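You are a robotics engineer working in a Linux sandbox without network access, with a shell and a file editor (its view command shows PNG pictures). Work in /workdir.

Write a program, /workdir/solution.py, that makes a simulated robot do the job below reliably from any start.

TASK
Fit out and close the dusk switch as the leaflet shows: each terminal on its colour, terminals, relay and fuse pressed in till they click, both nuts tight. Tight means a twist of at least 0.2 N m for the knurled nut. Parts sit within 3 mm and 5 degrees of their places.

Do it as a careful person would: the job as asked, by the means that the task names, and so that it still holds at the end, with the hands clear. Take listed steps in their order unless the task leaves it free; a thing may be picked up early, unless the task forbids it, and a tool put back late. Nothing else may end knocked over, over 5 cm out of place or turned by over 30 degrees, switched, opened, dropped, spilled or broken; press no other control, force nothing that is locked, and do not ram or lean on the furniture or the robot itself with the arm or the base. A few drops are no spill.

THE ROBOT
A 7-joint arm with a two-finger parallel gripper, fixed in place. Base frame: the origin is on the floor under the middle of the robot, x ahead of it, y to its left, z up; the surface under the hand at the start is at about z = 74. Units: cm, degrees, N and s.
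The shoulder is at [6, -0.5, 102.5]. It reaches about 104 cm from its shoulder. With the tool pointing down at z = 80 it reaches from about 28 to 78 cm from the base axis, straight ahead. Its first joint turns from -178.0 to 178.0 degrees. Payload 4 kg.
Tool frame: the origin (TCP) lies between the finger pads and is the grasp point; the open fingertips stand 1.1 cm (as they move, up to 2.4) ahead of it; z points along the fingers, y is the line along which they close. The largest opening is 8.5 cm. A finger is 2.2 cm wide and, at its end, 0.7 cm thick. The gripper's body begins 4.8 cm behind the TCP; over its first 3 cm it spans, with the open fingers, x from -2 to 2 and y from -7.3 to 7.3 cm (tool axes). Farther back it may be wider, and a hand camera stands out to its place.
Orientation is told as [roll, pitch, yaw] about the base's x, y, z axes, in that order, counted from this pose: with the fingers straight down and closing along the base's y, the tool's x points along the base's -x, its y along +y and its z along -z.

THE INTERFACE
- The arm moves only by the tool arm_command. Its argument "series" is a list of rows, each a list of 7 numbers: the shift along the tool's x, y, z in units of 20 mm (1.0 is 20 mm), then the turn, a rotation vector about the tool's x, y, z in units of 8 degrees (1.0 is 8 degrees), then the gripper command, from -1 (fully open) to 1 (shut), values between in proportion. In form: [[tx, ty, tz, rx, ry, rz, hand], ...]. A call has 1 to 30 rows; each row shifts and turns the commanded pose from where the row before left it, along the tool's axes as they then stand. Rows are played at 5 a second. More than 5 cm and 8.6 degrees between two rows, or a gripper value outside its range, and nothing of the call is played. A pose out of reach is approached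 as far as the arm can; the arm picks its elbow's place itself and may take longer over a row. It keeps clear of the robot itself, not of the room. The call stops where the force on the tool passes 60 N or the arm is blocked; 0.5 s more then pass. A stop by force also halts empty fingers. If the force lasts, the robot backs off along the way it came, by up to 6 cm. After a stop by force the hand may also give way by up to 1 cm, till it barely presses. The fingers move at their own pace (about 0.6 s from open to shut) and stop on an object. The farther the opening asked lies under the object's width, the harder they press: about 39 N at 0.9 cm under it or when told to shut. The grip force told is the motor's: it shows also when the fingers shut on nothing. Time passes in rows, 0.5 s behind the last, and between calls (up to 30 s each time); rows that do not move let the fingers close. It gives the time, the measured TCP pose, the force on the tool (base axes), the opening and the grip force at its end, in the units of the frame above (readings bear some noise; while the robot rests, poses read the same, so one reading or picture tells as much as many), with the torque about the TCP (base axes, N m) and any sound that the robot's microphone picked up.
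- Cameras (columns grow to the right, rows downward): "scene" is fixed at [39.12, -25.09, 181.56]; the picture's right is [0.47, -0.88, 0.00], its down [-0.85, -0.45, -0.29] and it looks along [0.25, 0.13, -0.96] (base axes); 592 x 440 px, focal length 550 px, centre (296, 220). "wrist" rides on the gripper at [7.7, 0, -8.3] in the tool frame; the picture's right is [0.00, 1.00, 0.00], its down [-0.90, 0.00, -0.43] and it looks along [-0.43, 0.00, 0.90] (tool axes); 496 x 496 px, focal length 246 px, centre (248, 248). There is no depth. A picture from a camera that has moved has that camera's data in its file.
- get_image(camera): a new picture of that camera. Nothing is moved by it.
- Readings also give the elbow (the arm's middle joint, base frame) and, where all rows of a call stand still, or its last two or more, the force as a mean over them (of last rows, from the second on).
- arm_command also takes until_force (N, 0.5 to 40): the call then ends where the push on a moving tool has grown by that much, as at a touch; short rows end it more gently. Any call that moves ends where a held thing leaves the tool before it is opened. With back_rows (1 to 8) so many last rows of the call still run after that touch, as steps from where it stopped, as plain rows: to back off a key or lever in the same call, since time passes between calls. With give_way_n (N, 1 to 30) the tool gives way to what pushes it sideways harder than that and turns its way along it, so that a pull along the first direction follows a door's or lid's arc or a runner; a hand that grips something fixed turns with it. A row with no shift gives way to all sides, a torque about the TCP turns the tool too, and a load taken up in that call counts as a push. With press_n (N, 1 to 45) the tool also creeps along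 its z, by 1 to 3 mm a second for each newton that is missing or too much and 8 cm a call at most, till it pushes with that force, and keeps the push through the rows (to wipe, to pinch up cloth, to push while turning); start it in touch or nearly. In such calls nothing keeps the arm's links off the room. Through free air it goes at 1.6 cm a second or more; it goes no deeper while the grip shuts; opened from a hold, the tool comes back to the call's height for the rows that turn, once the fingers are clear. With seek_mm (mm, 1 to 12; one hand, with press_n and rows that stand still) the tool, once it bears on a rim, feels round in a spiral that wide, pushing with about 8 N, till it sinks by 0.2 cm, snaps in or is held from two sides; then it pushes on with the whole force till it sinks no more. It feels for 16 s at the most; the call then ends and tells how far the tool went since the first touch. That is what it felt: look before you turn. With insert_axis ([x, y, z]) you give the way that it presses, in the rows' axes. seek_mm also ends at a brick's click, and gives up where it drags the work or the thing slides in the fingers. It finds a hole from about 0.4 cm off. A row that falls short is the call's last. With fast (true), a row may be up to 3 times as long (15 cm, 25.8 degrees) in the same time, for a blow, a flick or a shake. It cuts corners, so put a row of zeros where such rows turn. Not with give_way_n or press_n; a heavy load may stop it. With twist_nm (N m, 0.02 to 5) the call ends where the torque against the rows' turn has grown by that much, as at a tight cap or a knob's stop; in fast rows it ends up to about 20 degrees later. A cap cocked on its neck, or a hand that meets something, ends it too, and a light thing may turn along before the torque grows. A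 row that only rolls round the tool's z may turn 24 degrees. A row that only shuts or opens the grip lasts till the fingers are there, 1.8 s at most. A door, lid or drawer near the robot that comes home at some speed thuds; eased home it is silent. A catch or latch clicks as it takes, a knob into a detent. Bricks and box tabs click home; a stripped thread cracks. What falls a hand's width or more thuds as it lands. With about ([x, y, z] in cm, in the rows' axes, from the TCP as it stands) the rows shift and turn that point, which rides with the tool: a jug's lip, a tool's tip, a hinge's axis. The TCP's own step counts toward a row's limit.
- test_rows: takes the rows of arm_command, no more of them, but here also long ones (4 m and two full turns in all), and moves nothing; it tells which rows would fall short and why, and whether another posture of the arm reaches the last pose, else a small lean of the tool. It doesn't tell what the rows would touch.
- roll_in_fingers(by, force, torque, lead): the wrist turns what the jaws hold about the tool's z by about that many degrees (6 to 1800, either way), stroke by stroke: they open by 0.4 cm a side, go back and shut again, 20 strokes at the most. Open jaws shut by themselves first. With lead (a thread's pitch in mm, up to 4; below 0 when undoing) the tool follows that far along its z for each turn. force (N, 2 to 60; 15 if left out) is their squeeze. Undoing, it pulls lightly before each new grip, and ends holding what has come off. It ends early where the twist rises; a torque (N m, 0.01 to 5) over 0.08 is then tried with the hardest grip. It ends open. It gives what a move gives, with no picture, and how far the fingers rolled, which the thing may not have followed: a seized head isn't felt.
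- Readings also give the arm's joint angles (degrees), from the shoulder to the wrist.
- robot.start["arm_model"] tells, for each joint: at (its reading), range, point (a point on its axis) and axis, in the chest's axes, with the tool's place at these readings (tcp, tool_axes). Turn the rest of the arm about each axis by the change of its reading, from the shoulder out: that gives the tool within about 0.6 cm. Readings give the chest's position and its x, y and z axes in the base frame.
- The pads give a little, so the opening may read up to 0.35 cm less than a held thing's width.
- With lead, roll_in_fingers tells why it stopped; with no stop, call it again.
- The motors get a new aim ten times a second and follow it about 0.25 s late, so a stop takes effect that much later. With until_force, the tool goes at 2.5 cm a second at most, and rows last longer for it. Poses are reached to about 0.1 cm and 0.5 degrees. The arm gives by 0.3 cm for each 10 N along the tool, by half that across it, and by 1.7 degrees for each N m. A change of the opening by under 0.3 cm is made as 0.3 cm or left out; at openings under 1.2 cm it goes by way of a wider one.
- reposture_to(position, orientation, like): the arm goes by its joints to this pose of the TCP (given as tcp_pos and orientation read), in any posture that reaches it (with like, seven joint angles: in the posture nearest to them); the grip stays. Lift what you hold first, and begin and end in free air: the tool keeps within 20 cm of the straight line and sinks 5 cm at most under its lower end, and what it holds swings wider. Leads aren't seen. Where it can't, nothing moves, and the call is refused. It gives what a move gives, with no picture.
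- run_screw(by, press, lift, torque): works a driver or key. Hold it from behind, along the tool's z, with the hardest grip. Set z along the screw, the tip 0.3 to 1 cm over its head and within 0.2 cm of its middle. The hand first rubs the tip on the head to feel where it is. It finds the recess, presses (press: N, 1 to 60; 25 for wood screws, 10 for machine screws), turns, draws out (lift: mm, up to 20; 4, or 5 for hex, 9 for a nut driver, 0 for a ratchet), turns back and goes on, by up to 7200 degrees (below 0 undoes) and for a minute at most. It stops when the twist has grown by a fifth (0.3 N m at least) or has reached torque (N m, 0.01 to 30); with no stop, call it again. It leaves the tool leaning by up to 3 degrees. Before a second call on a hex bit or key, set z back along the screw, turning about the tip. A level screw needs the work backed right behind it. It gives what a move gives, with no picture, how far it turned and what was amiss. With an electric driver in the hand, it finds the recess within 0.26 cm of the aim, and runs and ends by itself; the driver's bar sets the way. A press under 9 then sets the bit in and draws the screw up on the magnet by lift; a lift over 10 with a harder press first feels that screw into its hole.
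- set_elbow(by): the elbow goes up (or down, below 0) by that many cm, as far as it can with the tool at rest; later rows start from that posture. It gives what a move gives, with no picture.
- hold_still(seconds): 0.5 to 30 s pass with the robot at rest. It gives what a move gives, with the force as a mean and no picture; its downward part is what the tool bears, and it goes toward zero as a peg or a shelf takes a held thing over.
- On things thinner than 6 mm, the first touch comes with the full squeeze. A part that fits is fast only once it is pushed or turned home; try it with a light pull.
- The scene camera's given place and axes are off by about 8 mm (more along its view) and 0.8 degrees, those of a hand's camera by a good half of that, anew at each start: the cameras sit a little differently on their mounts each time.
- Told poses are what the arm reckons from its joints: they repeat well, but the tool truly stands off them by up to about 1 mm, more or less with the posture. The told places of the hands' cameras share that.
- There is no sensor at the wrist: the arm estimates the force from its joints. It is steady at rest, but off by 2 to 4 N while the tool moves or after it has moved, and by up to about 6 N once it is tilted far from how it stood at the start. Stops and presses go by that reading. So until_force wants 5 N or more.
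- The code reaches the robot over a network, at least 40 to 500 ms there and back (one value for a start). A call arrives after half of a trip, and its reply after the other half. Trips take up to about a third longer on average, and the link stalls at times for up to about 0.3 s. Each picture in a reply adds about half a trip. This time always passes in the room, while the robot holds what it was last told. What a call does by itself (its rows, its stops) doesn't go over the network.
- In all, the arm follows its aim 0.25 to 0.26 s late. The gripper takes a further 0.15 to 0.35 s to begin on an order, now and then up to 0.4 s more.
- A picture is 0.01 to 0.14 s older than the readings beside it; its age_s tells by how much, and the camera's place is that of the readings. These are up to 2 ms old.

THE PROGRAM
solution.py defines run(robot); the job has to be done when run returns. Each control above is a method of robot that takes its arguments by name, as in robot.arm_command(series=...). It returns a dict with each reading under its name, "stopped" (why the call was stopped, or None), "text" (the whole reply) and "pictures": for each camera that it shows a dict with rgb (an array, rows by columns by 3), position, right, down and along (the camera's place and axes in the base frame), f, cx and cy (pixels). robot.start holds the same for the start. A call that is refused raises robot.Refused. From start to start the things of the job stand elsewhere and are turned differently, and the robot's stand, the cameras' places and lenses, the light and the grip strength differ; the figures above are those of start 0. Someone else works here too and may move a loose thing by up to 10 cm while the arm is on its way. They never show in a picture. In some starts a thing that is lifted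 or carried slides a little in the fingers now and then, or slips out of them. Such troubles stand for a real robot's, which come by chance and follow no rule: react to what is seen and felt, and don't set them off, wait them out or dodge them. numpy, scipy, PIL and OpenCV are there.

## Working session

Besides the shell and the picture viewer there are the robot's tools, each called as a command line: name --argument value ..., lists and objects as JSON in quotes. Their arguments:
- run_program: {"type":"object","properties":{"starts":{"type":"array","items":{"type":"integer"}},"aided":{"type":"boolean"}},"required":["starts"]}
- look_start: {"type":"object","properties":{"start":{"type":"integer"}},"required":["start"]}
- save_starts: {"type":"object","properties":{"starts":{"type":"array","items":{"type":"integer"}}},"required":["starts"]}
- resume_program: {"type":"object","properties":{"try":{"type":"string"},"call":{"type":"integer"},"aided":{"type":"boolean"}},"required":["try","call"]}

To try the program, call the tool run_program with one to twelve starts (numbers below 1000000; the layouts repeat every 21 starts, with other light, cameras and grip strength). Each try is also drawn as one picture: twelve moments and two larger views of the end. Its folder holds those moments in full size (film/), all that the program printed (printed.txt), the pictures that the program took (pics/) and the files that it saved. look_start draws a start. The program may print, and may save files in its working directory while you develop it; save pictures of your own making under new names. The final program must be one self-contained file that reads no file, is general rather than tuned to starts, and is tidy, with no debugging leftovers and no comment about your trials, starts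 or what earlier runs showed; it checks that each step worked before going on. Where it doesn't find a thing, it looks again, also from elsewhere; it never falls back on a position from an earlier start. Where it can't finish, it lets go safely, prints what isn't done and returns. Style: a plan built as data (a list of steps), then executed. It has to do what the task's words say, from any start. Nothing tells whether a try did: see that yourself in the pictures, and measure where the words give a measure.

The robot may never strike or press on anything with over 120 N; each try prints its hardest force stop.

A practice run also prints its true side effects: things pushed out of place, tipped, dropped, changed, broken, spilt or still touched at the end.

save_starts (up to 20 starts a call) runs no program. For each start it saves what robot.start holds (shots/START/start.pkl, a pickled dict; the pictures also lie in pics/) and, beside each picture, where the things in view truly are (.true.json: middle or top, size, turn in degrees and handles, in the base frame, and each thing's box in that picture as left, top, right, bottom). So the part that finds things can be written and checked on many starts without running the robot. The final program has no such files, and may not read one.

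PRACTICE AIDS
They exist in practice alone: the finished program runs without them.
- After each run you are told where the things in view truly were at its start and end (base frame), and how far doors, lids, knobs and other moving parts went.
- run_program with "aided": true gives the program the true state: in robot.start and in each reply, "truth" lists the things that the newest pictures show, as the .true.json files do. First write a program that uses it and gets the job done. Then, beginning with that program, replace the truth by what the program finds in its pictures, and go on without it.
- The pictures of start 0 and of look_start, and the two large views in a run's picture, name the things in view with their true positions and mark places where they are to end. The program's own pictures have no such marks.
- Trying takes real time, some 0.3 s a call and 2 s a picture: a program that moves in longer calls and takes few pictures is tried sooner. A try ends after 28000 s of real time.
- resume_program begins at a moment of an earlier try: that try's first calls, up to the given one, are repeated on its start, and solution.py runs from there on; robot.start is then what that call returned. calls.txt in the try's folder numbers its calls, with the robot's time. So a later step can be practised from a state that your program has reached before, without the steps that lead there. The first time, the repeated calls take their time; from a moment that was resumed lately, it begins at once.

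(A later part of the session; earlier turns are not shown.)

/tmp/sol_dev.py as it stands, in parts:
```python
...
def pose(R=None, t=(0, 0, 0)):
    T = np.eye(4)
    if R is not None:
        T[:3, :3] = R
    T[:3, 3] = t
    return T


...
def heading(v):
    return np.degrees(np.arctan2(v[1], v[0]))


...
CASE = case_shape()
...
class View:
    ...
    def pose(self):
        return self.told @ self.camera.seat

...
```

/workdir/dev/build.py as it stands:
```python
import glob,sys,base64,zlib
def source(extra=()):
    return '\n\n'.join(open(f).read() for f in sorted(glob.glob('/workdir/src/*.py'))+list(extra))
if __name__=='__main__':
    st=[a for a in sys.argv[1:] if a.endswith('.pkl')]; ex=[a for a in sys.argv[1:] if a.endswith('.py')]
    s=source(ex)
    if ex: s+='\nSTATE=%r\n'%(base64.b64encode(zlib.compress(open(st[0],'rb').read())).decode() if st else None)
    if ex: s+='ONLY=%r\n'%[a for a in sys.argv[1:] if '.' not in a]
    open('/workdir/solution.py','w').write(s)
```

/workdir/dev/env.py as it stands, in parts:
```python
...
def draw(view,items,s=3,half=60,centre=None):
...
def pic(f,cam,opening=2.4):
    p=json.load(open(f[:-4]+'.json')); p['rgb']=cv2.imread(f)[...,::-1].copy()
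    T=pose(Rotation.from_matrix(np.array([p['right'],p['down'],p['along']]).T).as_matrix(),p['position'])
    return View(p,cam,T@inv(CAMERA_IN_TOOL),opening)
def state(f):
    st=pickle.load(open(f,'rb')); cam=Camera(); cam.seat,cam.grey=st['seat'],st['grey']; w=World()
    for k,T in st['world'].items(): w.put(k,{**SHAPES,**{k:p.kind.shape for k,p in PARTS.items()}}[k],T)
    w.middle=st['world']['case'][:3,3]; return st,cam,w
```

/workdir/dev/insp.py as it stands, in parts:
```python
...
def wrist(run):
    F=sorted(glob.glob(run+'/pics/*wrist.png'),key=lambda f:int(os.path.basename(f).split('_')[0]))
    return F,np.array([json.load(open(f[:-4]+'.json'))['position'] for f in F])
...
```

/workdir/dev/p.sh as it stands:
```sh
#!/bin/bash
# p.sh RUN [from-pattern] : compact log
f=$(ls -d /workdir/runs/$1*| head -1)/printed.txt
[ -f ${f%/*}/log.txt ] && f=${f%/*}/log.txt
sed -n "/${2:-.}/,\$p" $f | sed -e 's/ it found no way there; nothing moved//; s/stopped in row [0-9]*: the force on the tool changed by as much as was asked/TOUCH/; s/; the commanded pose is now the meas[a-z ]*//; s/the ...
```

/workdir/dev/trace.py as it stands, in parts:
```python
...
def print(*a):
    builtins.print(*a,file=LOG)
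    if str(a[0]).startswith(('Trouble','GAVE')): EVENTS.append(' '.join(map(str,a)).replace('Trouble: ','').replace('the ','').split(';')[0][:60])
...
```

```bash
cd /workdir; cat src/h_job*; cat dev/trace.py dev/x1.py dev/xdrop.py dev/env.py dev/insp.py
```

```text
# ----------------------------------------------------------------------------- handling the parts
NEAR_REACHES, FAR_REACHES = (5, 4, 3, 2, 1.5), (12, 9, 7, 5, 4, 3, 2, 1.5)

# What may have become of a held part: the handicap of each guess, how far the part has slid down between the pads,
# its freedom in the tool's axes (or about the way down, if it has slid) and how far its edges are looked for.
HELD_FITS = ((0, 0, (0.08, 0.03, 0.02, 0.01, 0.04, 0.02), (2, 1.5, 1.5)),
             (0.09, 0.35, (0.015, 0.03, 0.15, 0.01, 0.03, 0.02), NEAR_REACHES),
             (0.12, 0.7, (0.015, 0.03, 0.15, 0.01, 0.03, 0.02), NEAR_REACHES),
             (0.14, 0, (0.3, 0.03, 0.02, 0.01, 0.08, 0.02), NEAR_REACHES),
             (0.3, 0, (0.5, 0.03, 0.5, 0.01, 0.3, 0.02), FAR_REACHES))


class Hand:
    """Picks parts up, carries them under the camera's eye and puts them down."""

    def __init__(self, arm, planner):
        self.arm, self.world, self.planner = arm, arm.world, planner

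    def grasp(self, part, move):
        """Takes the part by the planned grasp, after a last look from right over it."""
        arm, thing = self.arm, self.world.things[part.name]
        tool = thing.pose @ move.grasp
        self.planner.failed_grips.append(tool)
        arm.travel(shift(3 * Z) @ hover_over(tool), tool)
        arm.grip(move.opening)
        arm.settle(hover_over(tool), 0.2)
        view, others = arm.picture(), self.world.others(part.name)
        if (skin_support(part.kind, thing.pose, [view], part.colour, others) < -0.3
                and edge_support(thing.shape, thing.pose, [view], others) < 0.35):
            raise Trouble(f"the {part.name} isn't where it was")
        freedom = LEVEL if is_level(thing.pose) else FREE
        thing.pose = fit_edges(part.kind.shape, thing.pose, [*thing.views[-3:], view], freedom, (2, 1.5), others)
        tool = thing.pose @ move.grasp
        if not arm.line(shift(0.4 * way_up(tool)) @ tool, until_force=14):
            raise Trouble(f'the hand met something on its way to the {part.name}')
        arm.settle(tool)
        arm.grip(0 if move.pinch else move.width - 1)
        del self.world.things[part.name]
        self.check_hold(part, move)
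        held = inv(arm.tool) @ thing.pose
        if not move.pinch:
            held[1, 3] = inv(move.grasp)[1, 3]
        arm.load = Thing(part.name, part.kind.shape, held)

    def lift(self, part, move):
        arm, tool = self.arm, self.arm.tool
        if part.kind is FUSE_KIND and lean(tool @ arm.load.pose) < 60 and self.world.ground(tool[:3, 3]) > TABLE:
            self.work_loose(part, move)
        arm.line(shift(6 * way_up(tool)) @ tool, 1.2)
        self.check_hold(part, move)
        self.planner.failed_grips.clear()
        if not move.pinch:
            self.sight(part, move)

    def work_loose(self, part, move):
        """Lifts the fuse a little and rocks it for as long as the board, whose walls its blades can pinch, hangs on it."""
        arm, board = self.arm, self.world.things['electrics board']
        gripped, foot = arm.tool, arm.tool @ arm.load.pose @ shift(0, 0, part.kind.shape.low[2] + 0.5)
        lifted = shift(1.6 * Z)
        arm.line(lifted @ gripped, 0.4)
        for _ in range(5):
            support, T = best_fit(board.shape, [board.pose], [arm.picture()], blockers=self.world.others(board.name))
            if support > 0.45:
                board.pose = T
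                return
            for angle in (12, -12, 12, -12, 0):
                arm.line(lifted @ foot @ turn(X, angle) @ inv(foot) @ gripped)
        arm.line(gripped, 0.4, until_force=8)
        self.let_go(part, move)
        raise Trouble(f'the {part.name} is stuck to the board')

    def check_hold(self, part, move):
        least = self.arm.asked + 0.4 if move.pinch else move.width - 0.45
        if not least < self.arm.opening < move.width + 0.25:
            raise Trouble(f"the {part.name} isn't held as it should be")

    def sight(self, part, move, host=None):
        """Measures how the part sits in the hand and, in the same picture, where the host of its goal stands."""
        arm, shape = self.arm, part.kind.shape
        view, tool = arm.picture(), arm.tool
        up = way_up(tool)
        upright = np.c_[np.cross(tool[:3, 1], up), tool[:3, 1], up]
        fits = [fit_edges(shape, shift(-slide * up) @ tool @ arm.load.pose, [view], freedom, reaches,
                          axes=upright if slide else tool[:3, :3]) for _, slide, freedom, reaches in HELD_FITS]
        traced = np.array([edges_traced(shape, T, view) for T in fits])
        T = fits[np.argmax(traced / max(traced.max(), 1) - [guess[0] for guess in HELD_FITS])]
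        arm.load.pose = inv(tool) @ T
        if host:
            host = self.world.things[host]
            blockers = [Thing(part.name, shape, T), *self.world.others(host.name)]
            fits = [fit_edges(host.shape, host.pose, [view], (0.3, 0.3, 0.03, 0, 0, 0.02), reaches, blockers)
                    for reaches in (NEAR_REACHES, FAR_REACHES)]
            support, T = max(((edge_support(host.shape, T, [view], blockers), T) for T in fits), key=itemgetter(0))
            if support < 0.45:
                raise Trouble(f"the {host.name} isn't where it was")
            move.goal = T @ inv(host.pose) @ move.goal
            self.world.move(host.name, T)

    def carry(self, move, height):
        tool = move.goal @ inv(self.arm.load.pose)
        self.arm.travel(shift((height + 5.5) * Z) @ tool, tool)

    def align(self, part, move, host, height):
        """Brings the part to that height over its goal, which goes with its host; gives the tool's pose at the goal."""
        arm = self.arm
        for rise in (1, 0, 0, 0):
            self.check_hold(part, move)
            arm.settle(shift((height + rise) * Z) @ move.goal @ inv(arm.load.pose), 0.1 if rise else 0.03, 1.2)
            self.sight(part, move, host)
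            off = gap(arm.tool @ arm.load.pose, shift((height + rise) * Z) @ move.goal)
            if np.less(off, (0.06, 1) if host else (0.3, 3)).all() and not (rise and host):
                break
        tool = move.goal @ inv(arm.load.pose)
        arm.settle(shift(height * Z) @ tool, 0.03, 1.2)
        return tool

    def height_over(self, goal):
        """How far the held part is above its goal."""
        return (self.arm.tool @ self.arm.load.pose - goal)[2, 3]

    def insert(self, part, move, host):
        """Carries the part to its goal on the host and lets it enter there, feeling for the opening if need be."""
        arm, entry = self.arm, part.kind.entry

        def has_entered():
            return arm.clicked or self.height_over(move.goal) < entry - 0.35

        self.carry(move, entry + 0.4)
        self.sight(part, move, host)
        for _ in range(3):
            arm.heard = ''
            arm.line(self.align(part, move, host, entry + 0.4), 0.15, until_force=8)
            if not has_entered():
                arm.rest(2, press_n=12, seek_mm=3, insert_axis=(-Z @ arm.tool[:3, :3]).tolist())
            if move.final and self.height_over(move.goal) < entry - 0.15:
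                arm.push((14, 20), has_entered)
            self.check_hold(part, move)
            if has_entered():
                return
            arm.rise(1.5)
        raise Trouble(f"the {part.name} doesn't enter its place")

    def let_go(self, part, move):
        arm = self.arm
        self.world.put(part.name, part.kind.shape, arm.tool @ arm.load.pose)
        arm.grip(move.release)
        arm.load = None
        arm.line(hover_over(arm.tool), 1.0)

    def set_down(self, part, move):
        """Puts the part down on the table, or the fuse into the board's slot."""
        arm = self.arm
        self.planner.used_spots.append(move.goal[:3, 3])
        if move.pinch:
            self.carry(move, 0)
            tool = move.goal @ inv(arm.load.pose)
            arm.settle(shift(1.5 * Z) @ tool, 0.2)
            arm.line(shift(-0.1 * Z) @ tool, 0.15, until_force=7)
        elif part.kind is FUSE_KIND and lean(move.goal) < 1:
            self.insert(part, move, 'electrics board')
        else:
            self.carry(move, 0.8)
            arm.line(shift(-0.1 * Z) @ self.align(part, move, None, 0.8), 0.15, until_force=7)
        self.let_go(part, move)

    def touch(self, tool, force):
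        """Lowers the shut fingers on to what lies under their tips at a tool pose."""
        arm = self.arm
        arm.travel(shift(6 * Z) @ tool, tool)
        arm.grip(0)
        arm.settle(shift(1.4 * Z) @ tool)
        arm.line(shift(-0.4 * Z) @ tool, 0.2, until_force=force)

    def press(self, part, seat, forces, is_home):
        """Presses on the top of a part that stands in its seat, with the shut fingers."""
        arm = self.arm
        top = seat @ shift(0, 0, part.kind.shape.high[2])
        tools = [top @ turn(Z, yaw) @ DOWN @ shift(0, 0, -fingertip(0)) for yaw in range(0, 360, 90)]
        self.touch(min(tools, key=lambda T: arm.kinematics.effort(T) - 10 * arm.clearance(T, 0, [part.name], 0.6)), 8)
        arm.push(forces, is_home)
        arm.rise(6)
        arm.grip(4)

    def drag(self, part, tool, way):
        """Shifts a part under the fingertips, so that it comes to lie another way."""
        arm = self.arm
        self.touch(tool, 6)
        arm.line(way @ arm.tool, 0.3, press_n=4, insert_axis=(-Z @ arm.tool[:3, :3]).tolist())
        self.world.move(part.name, way @ self.world.things[part.name].pose)
        arm.rise(6)
        arm.grip(4)

    def recover(self):
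        """After a trouble: frees the hand, putting down what it still holds, and rises clear of everything."""
        arm = self.arm
        if arm.load and arm.opening < arm.asked + 0.4:
            arm.load = None
        if not arm.load and arm.clearance(arm.tool) < 0.5:
            arm.grip(max(arm.opening, arm.asked) + 0.6)
        arm.rise(max(0, TABLE + 14 - arm.tool[2, 3]))
        if arm.load:
            part = PARTS[arm.load.name]
            self.set_down(part, self.planner.aside(part, arm.tool @ arm.load.pose, inv(arm.load.pose), arm.opening))
        arm.grip(4)
        if arm.clearance(arm.tool) < 0.6:
            arm.rise(10)
            arm.go_home()
# dev tracing
import pickle,time,base64,zlib
np.set_printoptions(precision=2,suppress=True,linewidth=200)
import builtins,traceback
LOG=open('log.txt','w',buffering=1); EVENTS=[]
def print(*a):
    builtins.print(*a,file=LOG)
    if str(a[0]).startswith(('Trouble','GAVE')): EVENTS.append(' '.join(map(str,a)).replace('Trouble: ','').replace('the ','').split(';')[0][:60])
KNOWN={'stops so far','hardest press of base, trunk or arm so far','clock','tcp_pos','orientation','wrist_force','mean force','moment','gripper_width','finger_force','joint angles','elbow',"joints allow a turn about the tool's z of",'chest position','chest axes'}
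class Spy:
    def __init__(s,robot,n=0):
        s.r=robot; s.n=n; s.start=robot.start; s.Refused=robot.Refused; s.verbose=False; s.truth=None
    def __getattr__(s,k):
        def f(**a):
            try: r=getattr(s.r,k)(**a)
            except s.Refused as e:
                print(' REFUSED',k,e,'from',np.round(s.last['joint angles']),np.round(s.last['tcp_pos']),'to',np.round(a.get('like',0)),np.round(a.get('position',0))); raise
            s.n+=1
            if 'tcp_pos' in r: s.last=r
            if r.get('truth'): s.truth=r['truth']
            odd=[l for l in r['text'].split('\n') if l.strip() and l.split(':')[0] not in KNOWN]
            if (s.verbose or odd) and k!='get_image':
                print(f" #{s.n} {k[:4]}",{q:v for q,v in a.items() if q not in('series','like','position','orientation','insert_axis')} or '',np.array(r['tcp_pos']),'F',np.round(r['wrist_force']),'w',r['gripper_width'],' / '.join(odd).split('; the commanded')[0][:200] if len(odd)==1 else ' / '.join(o[:170] for o in odd))
            return r
        return f
def overlay(view,items,centre,s=3,half=70):
    c=view.pixels(np.array(centre,float)); A=np.array([[s,0,(half-c[0])*s],[0,s,(half-c[1])*s]])
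    im=cv2.warpAffine(np.clip(view.rgb*(0.7+0.3*view.free[...,None]),0,255).astype('u1'),A,(int(2*half*s),int(2*half*s)),flags=cv2.INTER_CUBIC)
    for (sh,T),col in zip(items,[(255,0,255),(0,255,255)]):
        for u in view.pixels(apply(T,sh.seen_from(apply(inv(T),view.eye))[0]))@A[:,:2].T+A[:,2]: cv2.circle(im,tuple(np.round(np.clip(u,-1e4,1e4)).astype(int)),1,col,-1)
    return im
def true_near(spy,p,word):
    c=[x for x in spy.truth or [] if word in x['name']]
    x=min(c,key=lambda x:np.linalg.norm(p-x['centre']),default=None)
    return f"true{np.array(x['centre'])-p} tilt{x['tilt']}" if x else ''
def wrap(cls,name,after=None,before=None):
    f=getattr(cls,name)
    def g(self,*a,**k):
        b=before(self,*a,**k) if before else None
        r=f(self,*a,**k)
        if after: after(self,r,b,*a,**k)
        return r
    setattr(cls,name,g)
def keep_view(self,r,b): self.last=r
wrap(Arm,'picture',keep_view)
def after_sight(self,r,b,part,move,host=None):
    a=self.arm; T=a.tool@a.load.pose; sp=a.robot; v=a.last
    d=a.load.pose@inv(b[0]); m=f"#{sp.n} sight {part.name} d{(a.load.pose-b[0])[:3,3]} ry{np.degrees(Rotation.from_matrix(d[:3,:3]).as_rotvec()[1]):.1f} e{edge_support(part.kind.shape,T,[v]):.2f} {true_near(sp,apply(T,part.kind.shape.middle),part.name.split()[-1])}/{lean(T):.0f}"
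    it=[(part.kind.shape,T)]
    if host:
        h=self.world.things[host]; it.append((h.shape,h.pose)); m+=f" host d{(h.pose-b[1])[:3,3]} {heading(h.pose[:3,0])-heading(b[1][:3,0]):.1f} e{edge_support(h.shape,h.pose,[v],[Thing('',part.kind.shape,T),*self.world.others(host)]):.2f}"
    print(m); cv2.imwrite(f'ov_{sp.n:04d}.png',overlay(v,it,T[:3,3],*((3,70) if part.name!='lid' else (1.2,175)))[...,::-1])
    pickle.dump(dict(told=v.told,seat=v.camera.seat,grey=v.camera.grey,rgb=v.rgb.astype('u1'),tool=v.tool,opening=a.opening,f=v.f,centre=v.centre,before=b[0],after=a.load.pose,part=part.name,host=host,world={k:t.pose for k,t in self.world.things.items()},truth=sp.truth),open(f'sight_{sp.n:04d}.pkl','wb'))
wrap(Hand,'sight',after_sight,lambda self,part,move,host=None:(self.arm.load.pose.copy(),self.world.things[host].pose.copy() if host else None))
def after_plan(self,m,b,part,seats):
    T=self.world.things[part.name].pose
    if not m: print('plan none: drag',part.name); EVENTS.append('drag'); return
    print(f"plan {part.name} at{T[:3,3]} lean{lean(T):.0f} w{m.width:.1f}/{m.opening:.1f}/{m.release:.1f} tilt {lean(T@m.grasp@DOWN):.0f}>{lean(m.goal@m.grasp@DOWN):.0f} goal{m.goal[:3,3]} lean{lean(m.goal):.0f}",'FINAL'*m.final+'PINCH'*m.pinch,'%.0fs'%(time.process_time()-b))
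wrap(Planner,'next_move',after_plan,lambda *a:time.process_time())
def save(job,tag):
    a=job.arm; n=a.robot.n
    pickle.dump(dict(n=n,world={k:t.pose for k,t in job.world.things.items()},seat=a.camera.seat,grey=a.camera.grey,asked=a.asked,load=a.load and (a.load.name,a.load.pose),fitted=job.scout.world.fitted,bays=job.scout.bays,start={k:v for k,v in job.first.items() if k not in('pictures','truth','text')}),open(f'state_{n}.pkl','wb'))
    print(f'== {tag} #{n} clock {a.reading["clock"]:.0f} cpu {time.process_time():.0f}')
ALL={'case':CASE,'leaflet':LEAFLET,**BOARDS,**{k:p.kind.shape for k,p in PARTS.items()}}
def make(robot,state=None):
    spy=Spy(robot)
    if state:
        st=pickle.loads(zlib.decompress(base64.b64decode(state))); spy.start=st['start']; spy.n=st['n']
    job=Job(spy); job.first=spy.start
    if state:
        a=job.arm; a.reading=robot.start if 'tcp_pos' in robot.start else a.reading
        for k,T in st['world'].items(): job.world.put(k,ALL[k],T)
        job.world.middle=st['world']['case'][:3,3]
        a.camera.seat,a.camera.grey,a.asked=st['seat'],st['grey'],st['asked']; job.scout.world.fitted,job.scout.bays=dict(st['fitted']),st['bays']
        if st['load']: a.load=Thing(st['load'][0],ALL[st['load'][0]],st['load'][1])
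    return job

def after_inspect(self,r,b,part):
    t=self.world.things.get(part.name); sp=self.arm.robot
    if t is None: print(f'#{sp.n} inspect {part.name} GONE from {b[:3,3]}'); return
    c=self.world.things['case'].pose; loc=(inv(c)@t.pose)[:3,3]
    m=refit(part.kind,part.colour,t.pose,t.views,self.world,[part.name],(0,)*6)[0]
    print(f"#{sp.n} inspect {part.name} m{m:.2f}/{len(t.views)} d{(t.pose-b)[:3,3]} lean{lean(t.pose):.1f}",f'incase{loc} yaw{heading((inv(c)@t.pose)[:3,0]):.1f}' if np.abs(loc[:2]).max()<8 else '',true_near(sp,apply(t.pose,part.kind.shape.middle),part.name.split()[-1]))
    cv2.imwrite(f'in_{sp.n:04d}.png',np.hstack([overlay(v,[(t.shape,t.pose)],t.pose[:3,3],*((2.5,45) if part.name!='lid' else (1,150))) for v in t.views[:4]])[...,::-1])
wrap(Scout,'inspect',after_inspect,lambda self,part:self.world.things[part.name].pose.copy())

def before_still(self,name,views):
    if name=='closing board':
        c=self.world.things['case']; s,T=best_fit(CASE,[c.pose],views,blockers=self.world.others('case')); print(f'#{self.arm.robot.n} round: case support {s:.2f}',np.round(gap(T,c.pose),2),'missing',[p.name for p in self.world.missing()] if len(self.world.missing())<8 else 'all')
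wrap(Scout,'track',None,before_still)
def after_ident(self,r,b,colour,spot,views=()):
    sp=self.arm.robot; new=[k for k in self.world.things if k not in b]
    print(f'#{sp.n} identify {colour} {spot}',*[f"{k} lean{lean(self.world.things[k].pose):.0f} {true_near(sp,apply(self.world.things[k].pose,PARTS[k].kind.shape.middle),k.split()[-1])}" for k in new] or ['no'])
wrap(Scout,'identify',after_ident,lambda self,*a,**k:set(self.world.things))
DROPS=False; PARTS_GONE=set()
def vd(v): return {k:(x.astype('u1') if k=='rgb' else x) for k,x in vars(v).items() if k not in('tints','camera','novelty')}
def dump(scout,tag,**k):
    a=scout.arm; pickle.dump(dict(k,world={n:t.pose for n,t in scout.world.things.items()},fitted=dict(scout.world.fitted),seat=a.camera.seat,grey=a.camera.grey,truth=a.robot.truth,missing=[p.name for p in scout.world.missing()]),open(f'{tag}_{a.robot.n:04d}.pkl','wb'))
def run_(robot):
    job=make(robot,STATE); a=job.arm; sp=a.robot
    def loud(on): return lambda self,*x,**k:setattr(sp,'verbose',on)
    def after_align(self,r,b,part,move,host,h): sp.verbose=bool(host); sp.ref=r[:3,3]; sp.verbose and print('  goal tool',r[:3,3])
    wrap(Hand,'align',after_align,loud(False)); wrap(Hand,'let_go',loud(False)); wrap(Hand,'recover',None,loud(False))
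    wrap(Hand,'press',loud(False),loud(True))
    def ch(self,part,move):
        if not -.15<a.opening-move.width<.15: print('  hold',a.opening,move.width,a.reading['finger_force'])
    wrap(Hand,'check_hold',None,ch)
    wrap(Job,'screw_on',None,loud(True))
    wrap(Job,'do',lambda self,r,b,step:save(job,step.part.name))
    if DROPS: arm_drops(job)
    if STATE: job.scout.view_case()
    if not STATE:
        a.go_home(); job.persist(job.scout.survey); print(job.scout.bays,[p.name for p in job.scout.world.missing()]); save(job,'survey')
    for step in make_plan(job.scout.bays):
        if (not ONLY or step.part.name.split()[-1] in ONLY) and step.part.name not in job.scout.world.fitted and not (job.persist(functools.partial(job.do,step)) and job.persist(job.scout.view_case)):
            print('GAVE UP',step.part.name)
            break
            with contextlib.suppress(Trouble): job.hand.recover(); job.scout.view_case()
            PARTS_GONE.add(step.part.name); job.world.things.pop(step.part.name,None)
    job.withdraw(); builtins.print('fitted',len(job.scout.world.fitted),'calls',sp.n,'clock',a.reading['clock'],'cpu',time.process_time())
def run(robot):
    try: run_(robot)
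    except Exception as e: print(traceback.format_exc()); builtins.print('CRASH',repr(e))
    builtins.print(' | '.join(EVENTS)[:600])
DROPS=True; ATTEMPTS=9; MOST_BUMPS=6
def arm_drops(job):
    a=job.arm; sp=a.robot; rng=np.random.default_rng(int(abs(sp.start['tcp_pos'][0])*1000)+1); seen=set()
    miss=World.missing; World.missing=lambda self:[p for p in miss(self) if p.name not in PARTS_GONE]
    fetch=Planner.fetch; dragged=set()
    def f(self,part,T):
        if part.name not in dragged and part.name=='fuse' and self.world.over_case(T[:3,3]): dragged.add(part.name); return None
        return fetch(self,part,T)
    Planner.fetch=f
    def before(self,part,move,host):
        if move.final and part.name not in seen:
            seen.add(part.name)
            if rng.random()<{'lid':.8,'fuse':.8,'first nut':.6,'second nut':.6,'black terminal':.6}.get(part.name,.2):
                self.carry(move,part.kind.entry+0.4)
                a.line(shift(*rng.normal(size=2)*(1.2 if part.name=='fuse' else 2.0),1)@a.tool); a.grip(a.opening+1.5); a.rest(5); a.load=None; a.rise(6)
                print('DROP',part.name); raise Trouble('DROP '+part.name)
                refs=job.world.things['case'].views; now=[]
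                for r in refs: a.travel(r.tool); now.append(a.picture())
                word=part.name.split()[-1]; known=[t.pose[:3,3] for t in job.world.others() if t.name in PARTS and t.name.endswith(word)]
                c=[x for x in sp.truth or [] if word in x['name'] and all(np.linalg.norm(k-x['centre'])>.7 for k in known)]
                x=min(c,key=lambda x:np.linalg.norm(job.world.middle-x['centre']),default=None); close=[]
                if x:
                    print(f"DROP {part.name} incase",apply(inv(job.world.things['case'].pose),x['centre']),'tilt',x['tilt'])
                    close=list(itertools.islice(job.scout.close_ups(np.array(x['centre']),17 if word!='lid' else 28),4))
                else: print('DROP',part.name,'unseen')
                dump(job.scout,'drop',part=part.name,refs=[vd(v) for v in refs],now=[vd(v) for v in now],close=[vd(v) for v in close],true=x,start={k:v for k,v in job.first.items() if k not in('pictures','truth','text')})
                raise Trouble('DROP '+part.name)
    wrap(Hand,'insert',None,before)
import sys,pickle,glob,json,time,os; sys.path.insert(0,'/workdir/dev')
import build; open('/tmp/sol_dev.py','w').write(build.source()); sys.path.insert(0,'/tmp')
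sys.dont_write_bytecode=True
from sol_dev import *
import sol_dev as S
from mont import mont
np.set_printoptions(precision=2,suppress=True,linewidth=170)
def draw(view,items,s=3,half=60,centre=None):
    c=view.pixels(items[0][1][:3,3] if centre is None else np.array(centre,float))
    A=np.array([[s,0,(half-c[0])*s],[0,s,(half-c[1])*s]])
    im=cv2.warpAffine(np.clip(view.rgb*(0.75+0.25*view.free[...,None]),0,255).astype('u1'),A,(int(2*half*s),int(2*half*s)),flags=cv2.INTER_CUBIC)
    for sh,T in items:
        P,_=sh.seen_from(apply(inv(T),view.eye))
        for u in view.pixels(apply(T,P))@A[:,:2].T+A[:,2]:
            cv2.circle(im,tuple(np.round(np.clip(u,-1e4,1e4)).astype(int)),0 if s<4 else 1,(255,0,255),-1)
    return im
def loadrun(d,cam=None):
    log,truth=pickle.load(open(d+'/log.pkl','rb')); cam=cam or Camera()
    F=sorted(glob.glob(d+'/pics/*wrist.png'))[1:]; assert len(F)==len(log),(len(F),len(log))
    class Lazy(dict):
        def __missing__(s,k):
            p=json.load(open(s['f'][:-4]+'.json')); p['rgb']=cv2.imread(s['f'])[...,::-1].copy()
            s['v']=View(p,cam,s['tool'],s['opening']); return s['v']
    return [Lazy(l,f=f) for l,f in zip(log,F)],truth,cam
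RUNS=sorted(glob.glob('/workdir/runs/00[56]_start*'),key=lambda d:int(d.split('start')[1]))
SHAPES={'case':CASE,'leaflet':LEAFLET,'lid':LID,'electrics board':ELECTRICS_BOARD,'closing board':CLOSING_BOARD}
def setup(d):
    L,tr,cam=loadrun(d); seat,grey,P=pickle.load(open('/workdir/dev/big.pkl','rb'))[d]; cam.seat,cam.grey=seat,grey
    w=World()
    for k,T in P.items(): w.put(k,SHAPES[k],T)
    w.middle=P['case'][:3,3]
    return L,tr,cam,w
NAMES={'rail terminal':(TERMINAL_KIND,['red','yellow','black']),'plug-in relay':(RELAY_KIND,['blue']),'plug-in fuse':(FUSE_KIND,['green']),'slide-in grommet':(GROMMET_KIND,['black']),'knurled nut':(NUT_KIND,['yellow'])}

def pic(f,cam,opening=2.4):
    p=json.load(open(f[:-4]+'.json')); p['rgb']=cv2.imread(f)[...,::-1].copy()
    T=pose(Rotation.from_matrix(np.array([p['right'],p['down'],p['along']]).T).as_matrix(),p['position'])
    return View(p,cam,T@inv(CAMERA_IN_TOOL),opening)
def state(f):
    st=pickle.load(open(f,'rb')); cam=Camera(); cam.seat,cam.grey=st['seat'],st['grey']; w=World()
    for k,T in st['world'].items(): w.put(k,{**SHAPES,**{k:p.kind.shape for k,p in PARTS.items()}}[k],T)
    w.middle=st['world']['case'][:3,3]; return st,cam,w
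# the inspections of earlier runs: (tag, part, pose, views, world, true tilt)
from env import *
import re
def wrist(run):
    F=sorted(glob.glob(run+'/pics/*wrist.png'),key=lambda f:int(os.path.basename(f).split('_')[0]))
    return F,np.array([json.load(open(f[:-4]+'.json'))['position'] for f in F])
def inspections(run,words=('terminal','relay','fuse','grommet','nut')):
    F,P=wrist(run); L=[l for l in open(run+'/log.txt') if re.match(r'#\d+ (inspect|sight)|plan|Trouble',l)]
    for a,b,c in zip(L,L[1:],L[2:]):
        m=re.match(r'#(\d+) inspect (.*) m([\d.]+)/(\d) .*tilt(\d+)',a); s=re.match(r'#(\d+) sight',c)
        if not(m and s and b.startswith('plan') and 'PINCH' not in b and m[2].split()[-1] in words): continue
        d=pickle.load(open(f'{run}/sight_{int(s[1]):04d}.pkl','rb'))
        if d['host']: continue
        near=np.flatnonzero(np.linalg.norm(P-d['told'][:3,3],axis=1)<.02)
        if not len(near): continue
        i=min(near,key=lambda i:abs(int(os.path.basename(F[i]).split('_')[0])-int(s[1])-10))
        cam=Camera(); cam.seat,cam.grey=d['seat'],d['grey']; w=World()
        for k,T in d['world'].items(): w.put(k,{**SHAPES,**{k:p.kind.shape for k,p in PARTS.items()}}[k],T)
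        w.middle=d['world']['case'][:3,3]; part=PARTS[m[2]]; n=int(m[4])
        if part.name=='fuse' and w.ground(d['tool'][:3,3])>TABLE and lean(d['tool']@d['before'])<60: continue
        views=[pic(f,cam,4.0) for f in F[i-1-n:i-1]]
        merit,T=refit(part.kind,part.colour,shift(-6*way_up(d['tool']))@d['tool']@d['before'],views,w)
        if abs(merit-float(m[3]))<.15: yield f"{run.split('/')[-1]}#{m[1]}",part,T,views,w,int(m[5]),merit
```

```bash
cd /workdir; W=160 dev/p.sh 026_start42 | head -80; ls runs/026_start42 | head -30; ls runs/026_start42/pics | wc -l
```

```text
#40 inspect lid GONE from [73.89 -45. 75.36]
#49 inspect lid GONE from [57.54 -13.81 81.67]
#85 inspect lid GONE from [72.71 -45.07 75.38]
#106 inspect lid GONE from [59.21 -12.49 74.22]
#139 inspect lid GONE from [71.91 -45.53 75.03]
#148 inspect lid GONE from [65.48 -23.68 80.95]
{'yellow': -0.4, 'black': -2.1, 'red': -3.8} ['yellowT', 'blackT', 'redT', 'relay', 'fuse', 'lid', 'first grommet', 'second grommet', 'first nut', 'second nut']
== survey #160 clock 377 cpu 106
Trouble: the blackT isn't where it was
#183 inspect lid GONE from [72.77 -44.93 75.09]
#192 inspect lid GONE from [73.85 -44.78 75.32]
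#213 inspect lid GONE from [58.87 -12.49 74.34]
#237 inspect lid GONE from [72.68 -45.07 75.38]
#282 inspect lid GONE from [71.92 -45.56 75.02]
#291 inspect lid GONE from [84. -11.2 80.67]
Trouble: the blackT isn't where it was
#326 inspect lid GONE from [72.76 -44.94 75.11]
#335 inspect lid GONE from [73.87 -44.77 75.35]
#371 inspect lid GONE from [73.37 -44.83 74.64]
#416 inspect lid GONE from [71.9 -45.57 75.02]
Trouble: the blackT isn't where it was
#451 inspect lid GONE from [72.8 -44.97 75.08]
#460 inspect lid GONE from [73.88 -44.79 75.29]
#481 inspect lid GONE from [58.92 -12.41 74.79]
#505 inspect lid GONE from [72.69 -45.05 75.39]
#526 inspect lid GONE from [57.95 -12.26 78.56]
#559 inspect lid GONE from [71.89 -45.56 75.03]
#569 inspect lid GONE from [57.66 -10.36 82.65]
Trouble: the blackT isn't where it was
#604 inspect lid GONE from [72.84 -44.98 75.05]
#637 inspect lid m0.79/2 d[0.03 -0.17 -0.28] lean0.0 true[-0.85 -0.03 -0.33] tilt0
#637 round: case support 0.47 [0. 0.] missing all
#653 identify yellow [72.4 8.4 76.5] no
#673 identify yellow [49.6 -28.8 74.9] no
#692 identify yellow [60. -33.6 74.9] no
#702 identify yellow [70.4 15.2 74.9] no
#717 identify black [75.2 12. 74.9] no
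#727 identify black [74. -28. 74.9] no
#739 identify black [61.6 -26.8 75.7] no
#750 identify black [65.2 17.2 75.7] no
#760 identify black [26.4 -53.6 74.9] no
#769 identify black [40.4 -62.8 74.9] no
#788 identify red [62.8 22.8 76.5] no
#797 identify blue [66.4 16.8 74.9] no
#812 identify green [59.6 12.4 76.5] no
#857 inspect lid GONE from [71.9 -45.54 75.]
Trouble: the blackT isn't where it was
#892 inspect lid GONE from [72.76 -44.98 75.13]
#925 inspect lid m1.04/2 d[0.01 -0.17 -0.25] lean0.0 true[-0.85 -0.03 -0.36] tilt0
#925 round: case support 0.47 [0.03 0.11] missing all
#945 identify yellow [72.4 8.4 76.5] no
#961 identify yellow [49.6 -28.8 74.9] no
#981 identify yellow [60. -33.6 74.9] no
#991 identify yellow [69.2 16.8 74.9] no
#1000 identify yellow [57.2 5.6 74.9] no
#1009 identify black [75.2 12. 74.9] no
#1019 identify black [74. -28. 74.9] no
#1028 identify black [61.6 -27.2 76.5] no
#1037 identify black [26.4 -53.6 74.9] no
#1047 identify black [66. 16.4 75.7] no
#1056 identify black [64. 17.6 75.7] no
#1074 identify red [62.8 22.4 76.5] no
#1089 identify blue [66. 16.8 75.7] no
#1098 identify green [59.6 12.4 76.5] no
#1144 inspect lid GONE from [71.93 -45.46 75.32]
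#1153 inspect lid GONE from [81.74 -17.06 80.76]
#1171 inspect lid m0.72/2 d[0.45 -0.38 -0.05] lean0.0 incase[1.28 -0.52 0.21] yaw-179.6 true[2.82 -13.56 -1.71] tilt90
Trouble: the case wasn't found
#1248 inspect lid m0.95/2 d[-0.21 -0.35 -0.19] lean0.0 true[-0.91 -0.32 -0.25] tilt0
#1248 round: case support 0.43 [0.42 1.88] missing all
#1268 identify yellow [72.8 8. 74.9] no
#1288 identify yellow [48.4 -29.6 74.9] no
#1307 identify yellow [57.6 -34. 75.7] no
#1326 identify yellow [52. -29.6 74.9] no
#1338 identify yellow [52.4 -27.6 76.5] no
#1350 identify black [74. 12.4 74.9] no
#1359 identify black [53.2 -56. 74.9] no
#1368 identify black [72.4 -28.4 75.7] no
#1378 identify black [64. 36.4 74.9] no
#1388 identify black [72.8 -64.4 76.5] no
calls.txt
film
film.png
in_0637.png
in_0925.png
in_1171.png
in_1248.png
in_1904.png
log.txt
pics
printed.txt
solution.py
state_160.pkl
1496
```

```bash
cd /workdir; W=200 dev/p.sh 026_start45 | head -70
```

```text
#37 inspect lid m0.94/2 d[-0.11 0.09 0.11] lean0.0 true[-0.03 -0.1 0.1] tilt0
#37 round: case support 0.68 [0.08 0.06] missing all
#54 identify yellow [57.2 3.2 75.7] yellowT lean90 true[0.07 0. 0.05] tilt90
#64 identify yellow [81.6 -26.8 74.9] first nut lean46 true[-0.01 0.03 0.07] tilt46
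#73 identify yellow [54.8 -26.8 74.9] second nut lean37 true[-0.01 0.07 0.14] tilt41
#83 identify black [69.2 20.8 74.9] blackT lean90 true[0.03 -0.09 0.04] tilt90
#94 identify black [65.6 -25.6 74.9] first grommet lean90 true[0.04 0.01 -0.07] tilt90
#103 identify black [56.8 -32. 75.7] second grommet lean0 true[0.03 -0.02 0.04] tilt0
#116 identify red [76.8 6.4 74.9] no
#125 identify blue [80.4 11.2 74.9] relay lean90 true[0.1 -0.1 0.05] tilt90
#134 identify green [61.6 -0.4 74.9] fuse lean90 true[0.08 -0.08 -0.08] tilt90
#161 round: case support 0.70 [0.16 0.17] missing ['redT']
#173 identify red [78.8 4. 74.9] redT lean90 true[-0.01 -0.11 0.07] tilt90
{'black': -0.4, 'red': -2.1, 'yellow': -3.8} []
== survey #173 clock 423 cpu 49
#179 inspect redT m1.21/2 d[0.01 0.01 0.02] lean90.0 true[-0.02 -0.13 0.05] tilt90
plan redT at[78.32 4.13 75.45] lean90 w2.6/3.8/3.8 tilt 5>5 goal[45. -14.89 74.6] lean90 1s
#193 sight redT d[-0.08 0. -0.01] ry-1.5 e0.73 true[0.03 -0.01 0.1] tilt90/92
#200 sight redT d[0.02 -0.01 -0.] ry0.4 e0.82 true[-0.02 0.06 -0.01] tilt89/90
#213 inspect redT m1.23/2 d[-0.07 -0.01 0.] lean90.0 true[0.08 0.04 0.01] tilt90
plan redT at[45.02 -14.94 74.59] lean90 w2.6/3.8/3.8 tilt 25>65 goal[45. -14.89 75.5] lean0 0s
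#224 sight redT d[-0.04 -0.02 -0.] ry0.7 e0.90 true[0.07 0.06 0.04] tilt90/89
 #225 repo [36.54 -13.49 95.99] F [1. -1. -2.] w 1.6 heard: thud / stopped: the held thing left the tool
Trouble: the arm didn't arrive: the held thing left the tool
#240 round: case support 0.67 [0.11 0.25] missing ['redT']
#249 identify red [36.4 -24. 75.7] redT lean90 true[0.03 0.04 0.05] tilt90
#256 inspect redT m1.17/2 d[0.02 -0.02 -0.02] lean90.0 true[0.01 0.06 0.07] tilt90
plan redT at[35.39 -22.46 74.53] lean90 w3.0/4.2/4.2 tilt 0>0 goal[42. -23.89 74.6] lean90 0s
#269 sight redT d[-0.05 0. -0.] ry0.5 e0.90 true[0.07 0.01 0.08] tilt90/90
#273 sight redT d[-0.02 0. -0.] ry-0.8 e0.88 true[0.12 0.03 0.09] tilt90/90
#286 inspect redT m1.17/2 d[0.04 -0.04 0.04] lean90.0 true[0.08 0.02 0.02] tilt90
plan redT at[42.02 -23.82 74.58] lean90 w2.6/3.8/3.8 tilt 25>65 goal[42. -23.89 75.5] lean0 0s
#297 sight redT d[-0.06 -0.01 -0.] ry0.5 e0.87 true[0.13 0.03 0.06] tilt90/89
 #298 repo [33.35 -20.33 95.12] F [2. -1. -2.] w 1.6 heard: thud, thud / stopped: the held thing left the tool
Trouble: the arm didn't arrive: the held thing left the tool
#313 round: case support 0.66 [0.11 0.29] missing ['redT']
#340 round: case support 0.69 [0.16 0.25] missing ['redT']
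#376 round: case support 0.65 [0.06 0.07] missing ['redT']
#385 identify red [27.6 -22. 76.5] no
#394 identify red [27.2 -8.8 74.9] no
Trouble: the redT isn't where it was
#420 round: case support 0.63 [0.1 0.13] missing ['redT']
#447 round: case support 0.68 [0.18 0.36] missing ['redT']
#483 round: case support 0.65 [0.06 0.06] missing ['redT']
#492 identify red [27.2 -8.8 74.9] no
#501 identify red [27.6 -22. 76.5] no
Trouble: the redT isn't where it was
#527 round: case support 0.64 [0.1 0.26] missing ['redT']
#554 round: case support 0.69 [0.16 0.23] missing ['redT']
#590 round: case support 0.67 [0.05 0.06] missing ['redT']
#599 identify red [27.6 -22. 76.5] no
Trouble: the redT isn't where it was
#625 round: case support 0.68 [0.1 0.3] missing ['redT']
#652 round: case support 0.71 [0.15 0.2] missing ['redT']
#688 round: case support 0.66 [0.08 0.07] missing ['redT']
#697 identify red [27.2 -8.8 74.9] no
#706 identify red [27.6 -22. 76.5] no
Trouble: the redT isn't where it was
#732 round: case support 0.66 [0.12 0.16] missing ['redT']
#759 round: case support 0.70 [0.15 0.23] missing ['redT']
#795 round: case support 0.66 [0.06 0.02] missing ['redT']
#804 identify red [27.6 -22. 76.5] no
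#813 identify red [27.2 -8.8 74.9] no
Trouble: the redT isn't where it was
#839 round: case support 0.64 [0.09 0.21] missing ['redT']
#866 round: case support 0.70 [0.14 0.2] missing ['redT']
#902 round: case support 0.67 [0.08 0.01] missing ['redT']
#911 identify red [27.2 -22. 74.9] no
Trouble: the redT isn't where it was
#937 round: case support 0.65 [0.11 0.17] missing ['redT']
```

```bash
cd /workdir/dev; cat > t42.py <<'E'
from insp import *
run='/workdir/runs/026_start42'
st,cam,w=state(run+'/state_160.pkl')
print(cam.seat,cam.grey); print(np.degrees(Rotation.from_matrix(cam.seat[:3,:3]).as_rotvec()))
for k,t in w.things.items(): print(k,t.pose[:3,3],heading(t.pose[:3,0]))
F,P=wrist(run)
for f,p in list(zip(F,P))[:12]: print(os.path.basename(f),p)
ims=[draw(pic(f,cam,8.5),[(CASE,w.things['case'].pose)],s=1.3,half=200) for f in F[1:9]]
cv2.imwrite('/tmp/m.png',np.vstack([np.hstack(ims[:4]),np.hstack(ims[4:8])])[...,::-1])
E
python3 t42.py; head -30 ../runs/026_start42/printed.txt; ls ../shots | head -100 | tr '\n' ' '
```

```text
[[ 1.    0.06  0.01  0.25]
 [-0.06  1.   -0.02 -0.07]
 [-0.02  0.02  1.   -0.4 ]
 [ 0.    0.    0.    1.  ]] [126.91 129.52 130.95]
[ 1.01  0.88 -3.25]
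leaflet [ 81.93 -10.96  74.89] -90.55467380069157
case [ 59.87 -11.76  74.  ] -114.2998354308105
000_wrist.png [ 38.3  -28.94 113.97]
004_wrist.png [ 44.45 -12.01 114.63]
008_wrist.png [ 47.2  -11.96 108.26]
012_wrist.png [ 49.16 -11.7   95.04]
016_wrist.png [60.26 -3.47 96.41]
020_wrist.png [ 63.98 -11.67  97.71]
024_wrist.png [ 60.14 -19.92  96.4 ]
028_wrist.png [ 53.7   10.27 108.97]
032_wrist.png [ 53.68  16.15 108.99]
036_wrist.png [ 53.72 -39.7  108.97]
040_wrist.png [ 53.66 -33.81 108.99]
043_wrist.png [ 61.91 -37.67 101.01]
fitted 0 calls 2335 clock 6552.4 cpu 2179.386984016
black terminal isn't where it was | black terminal isn't where it was | black terminal isn't where it was | black terminal isn't where it was | black terminal isn't where it was | case wasn't found | black terminal isn't where it was | black terminal isn't where it was | black terminal isn't where it was | GAVE UP black terminal
0 1 10 11 12 13 14 15 16 17 18 19 2 3 4 5 6 7 8 9 
```

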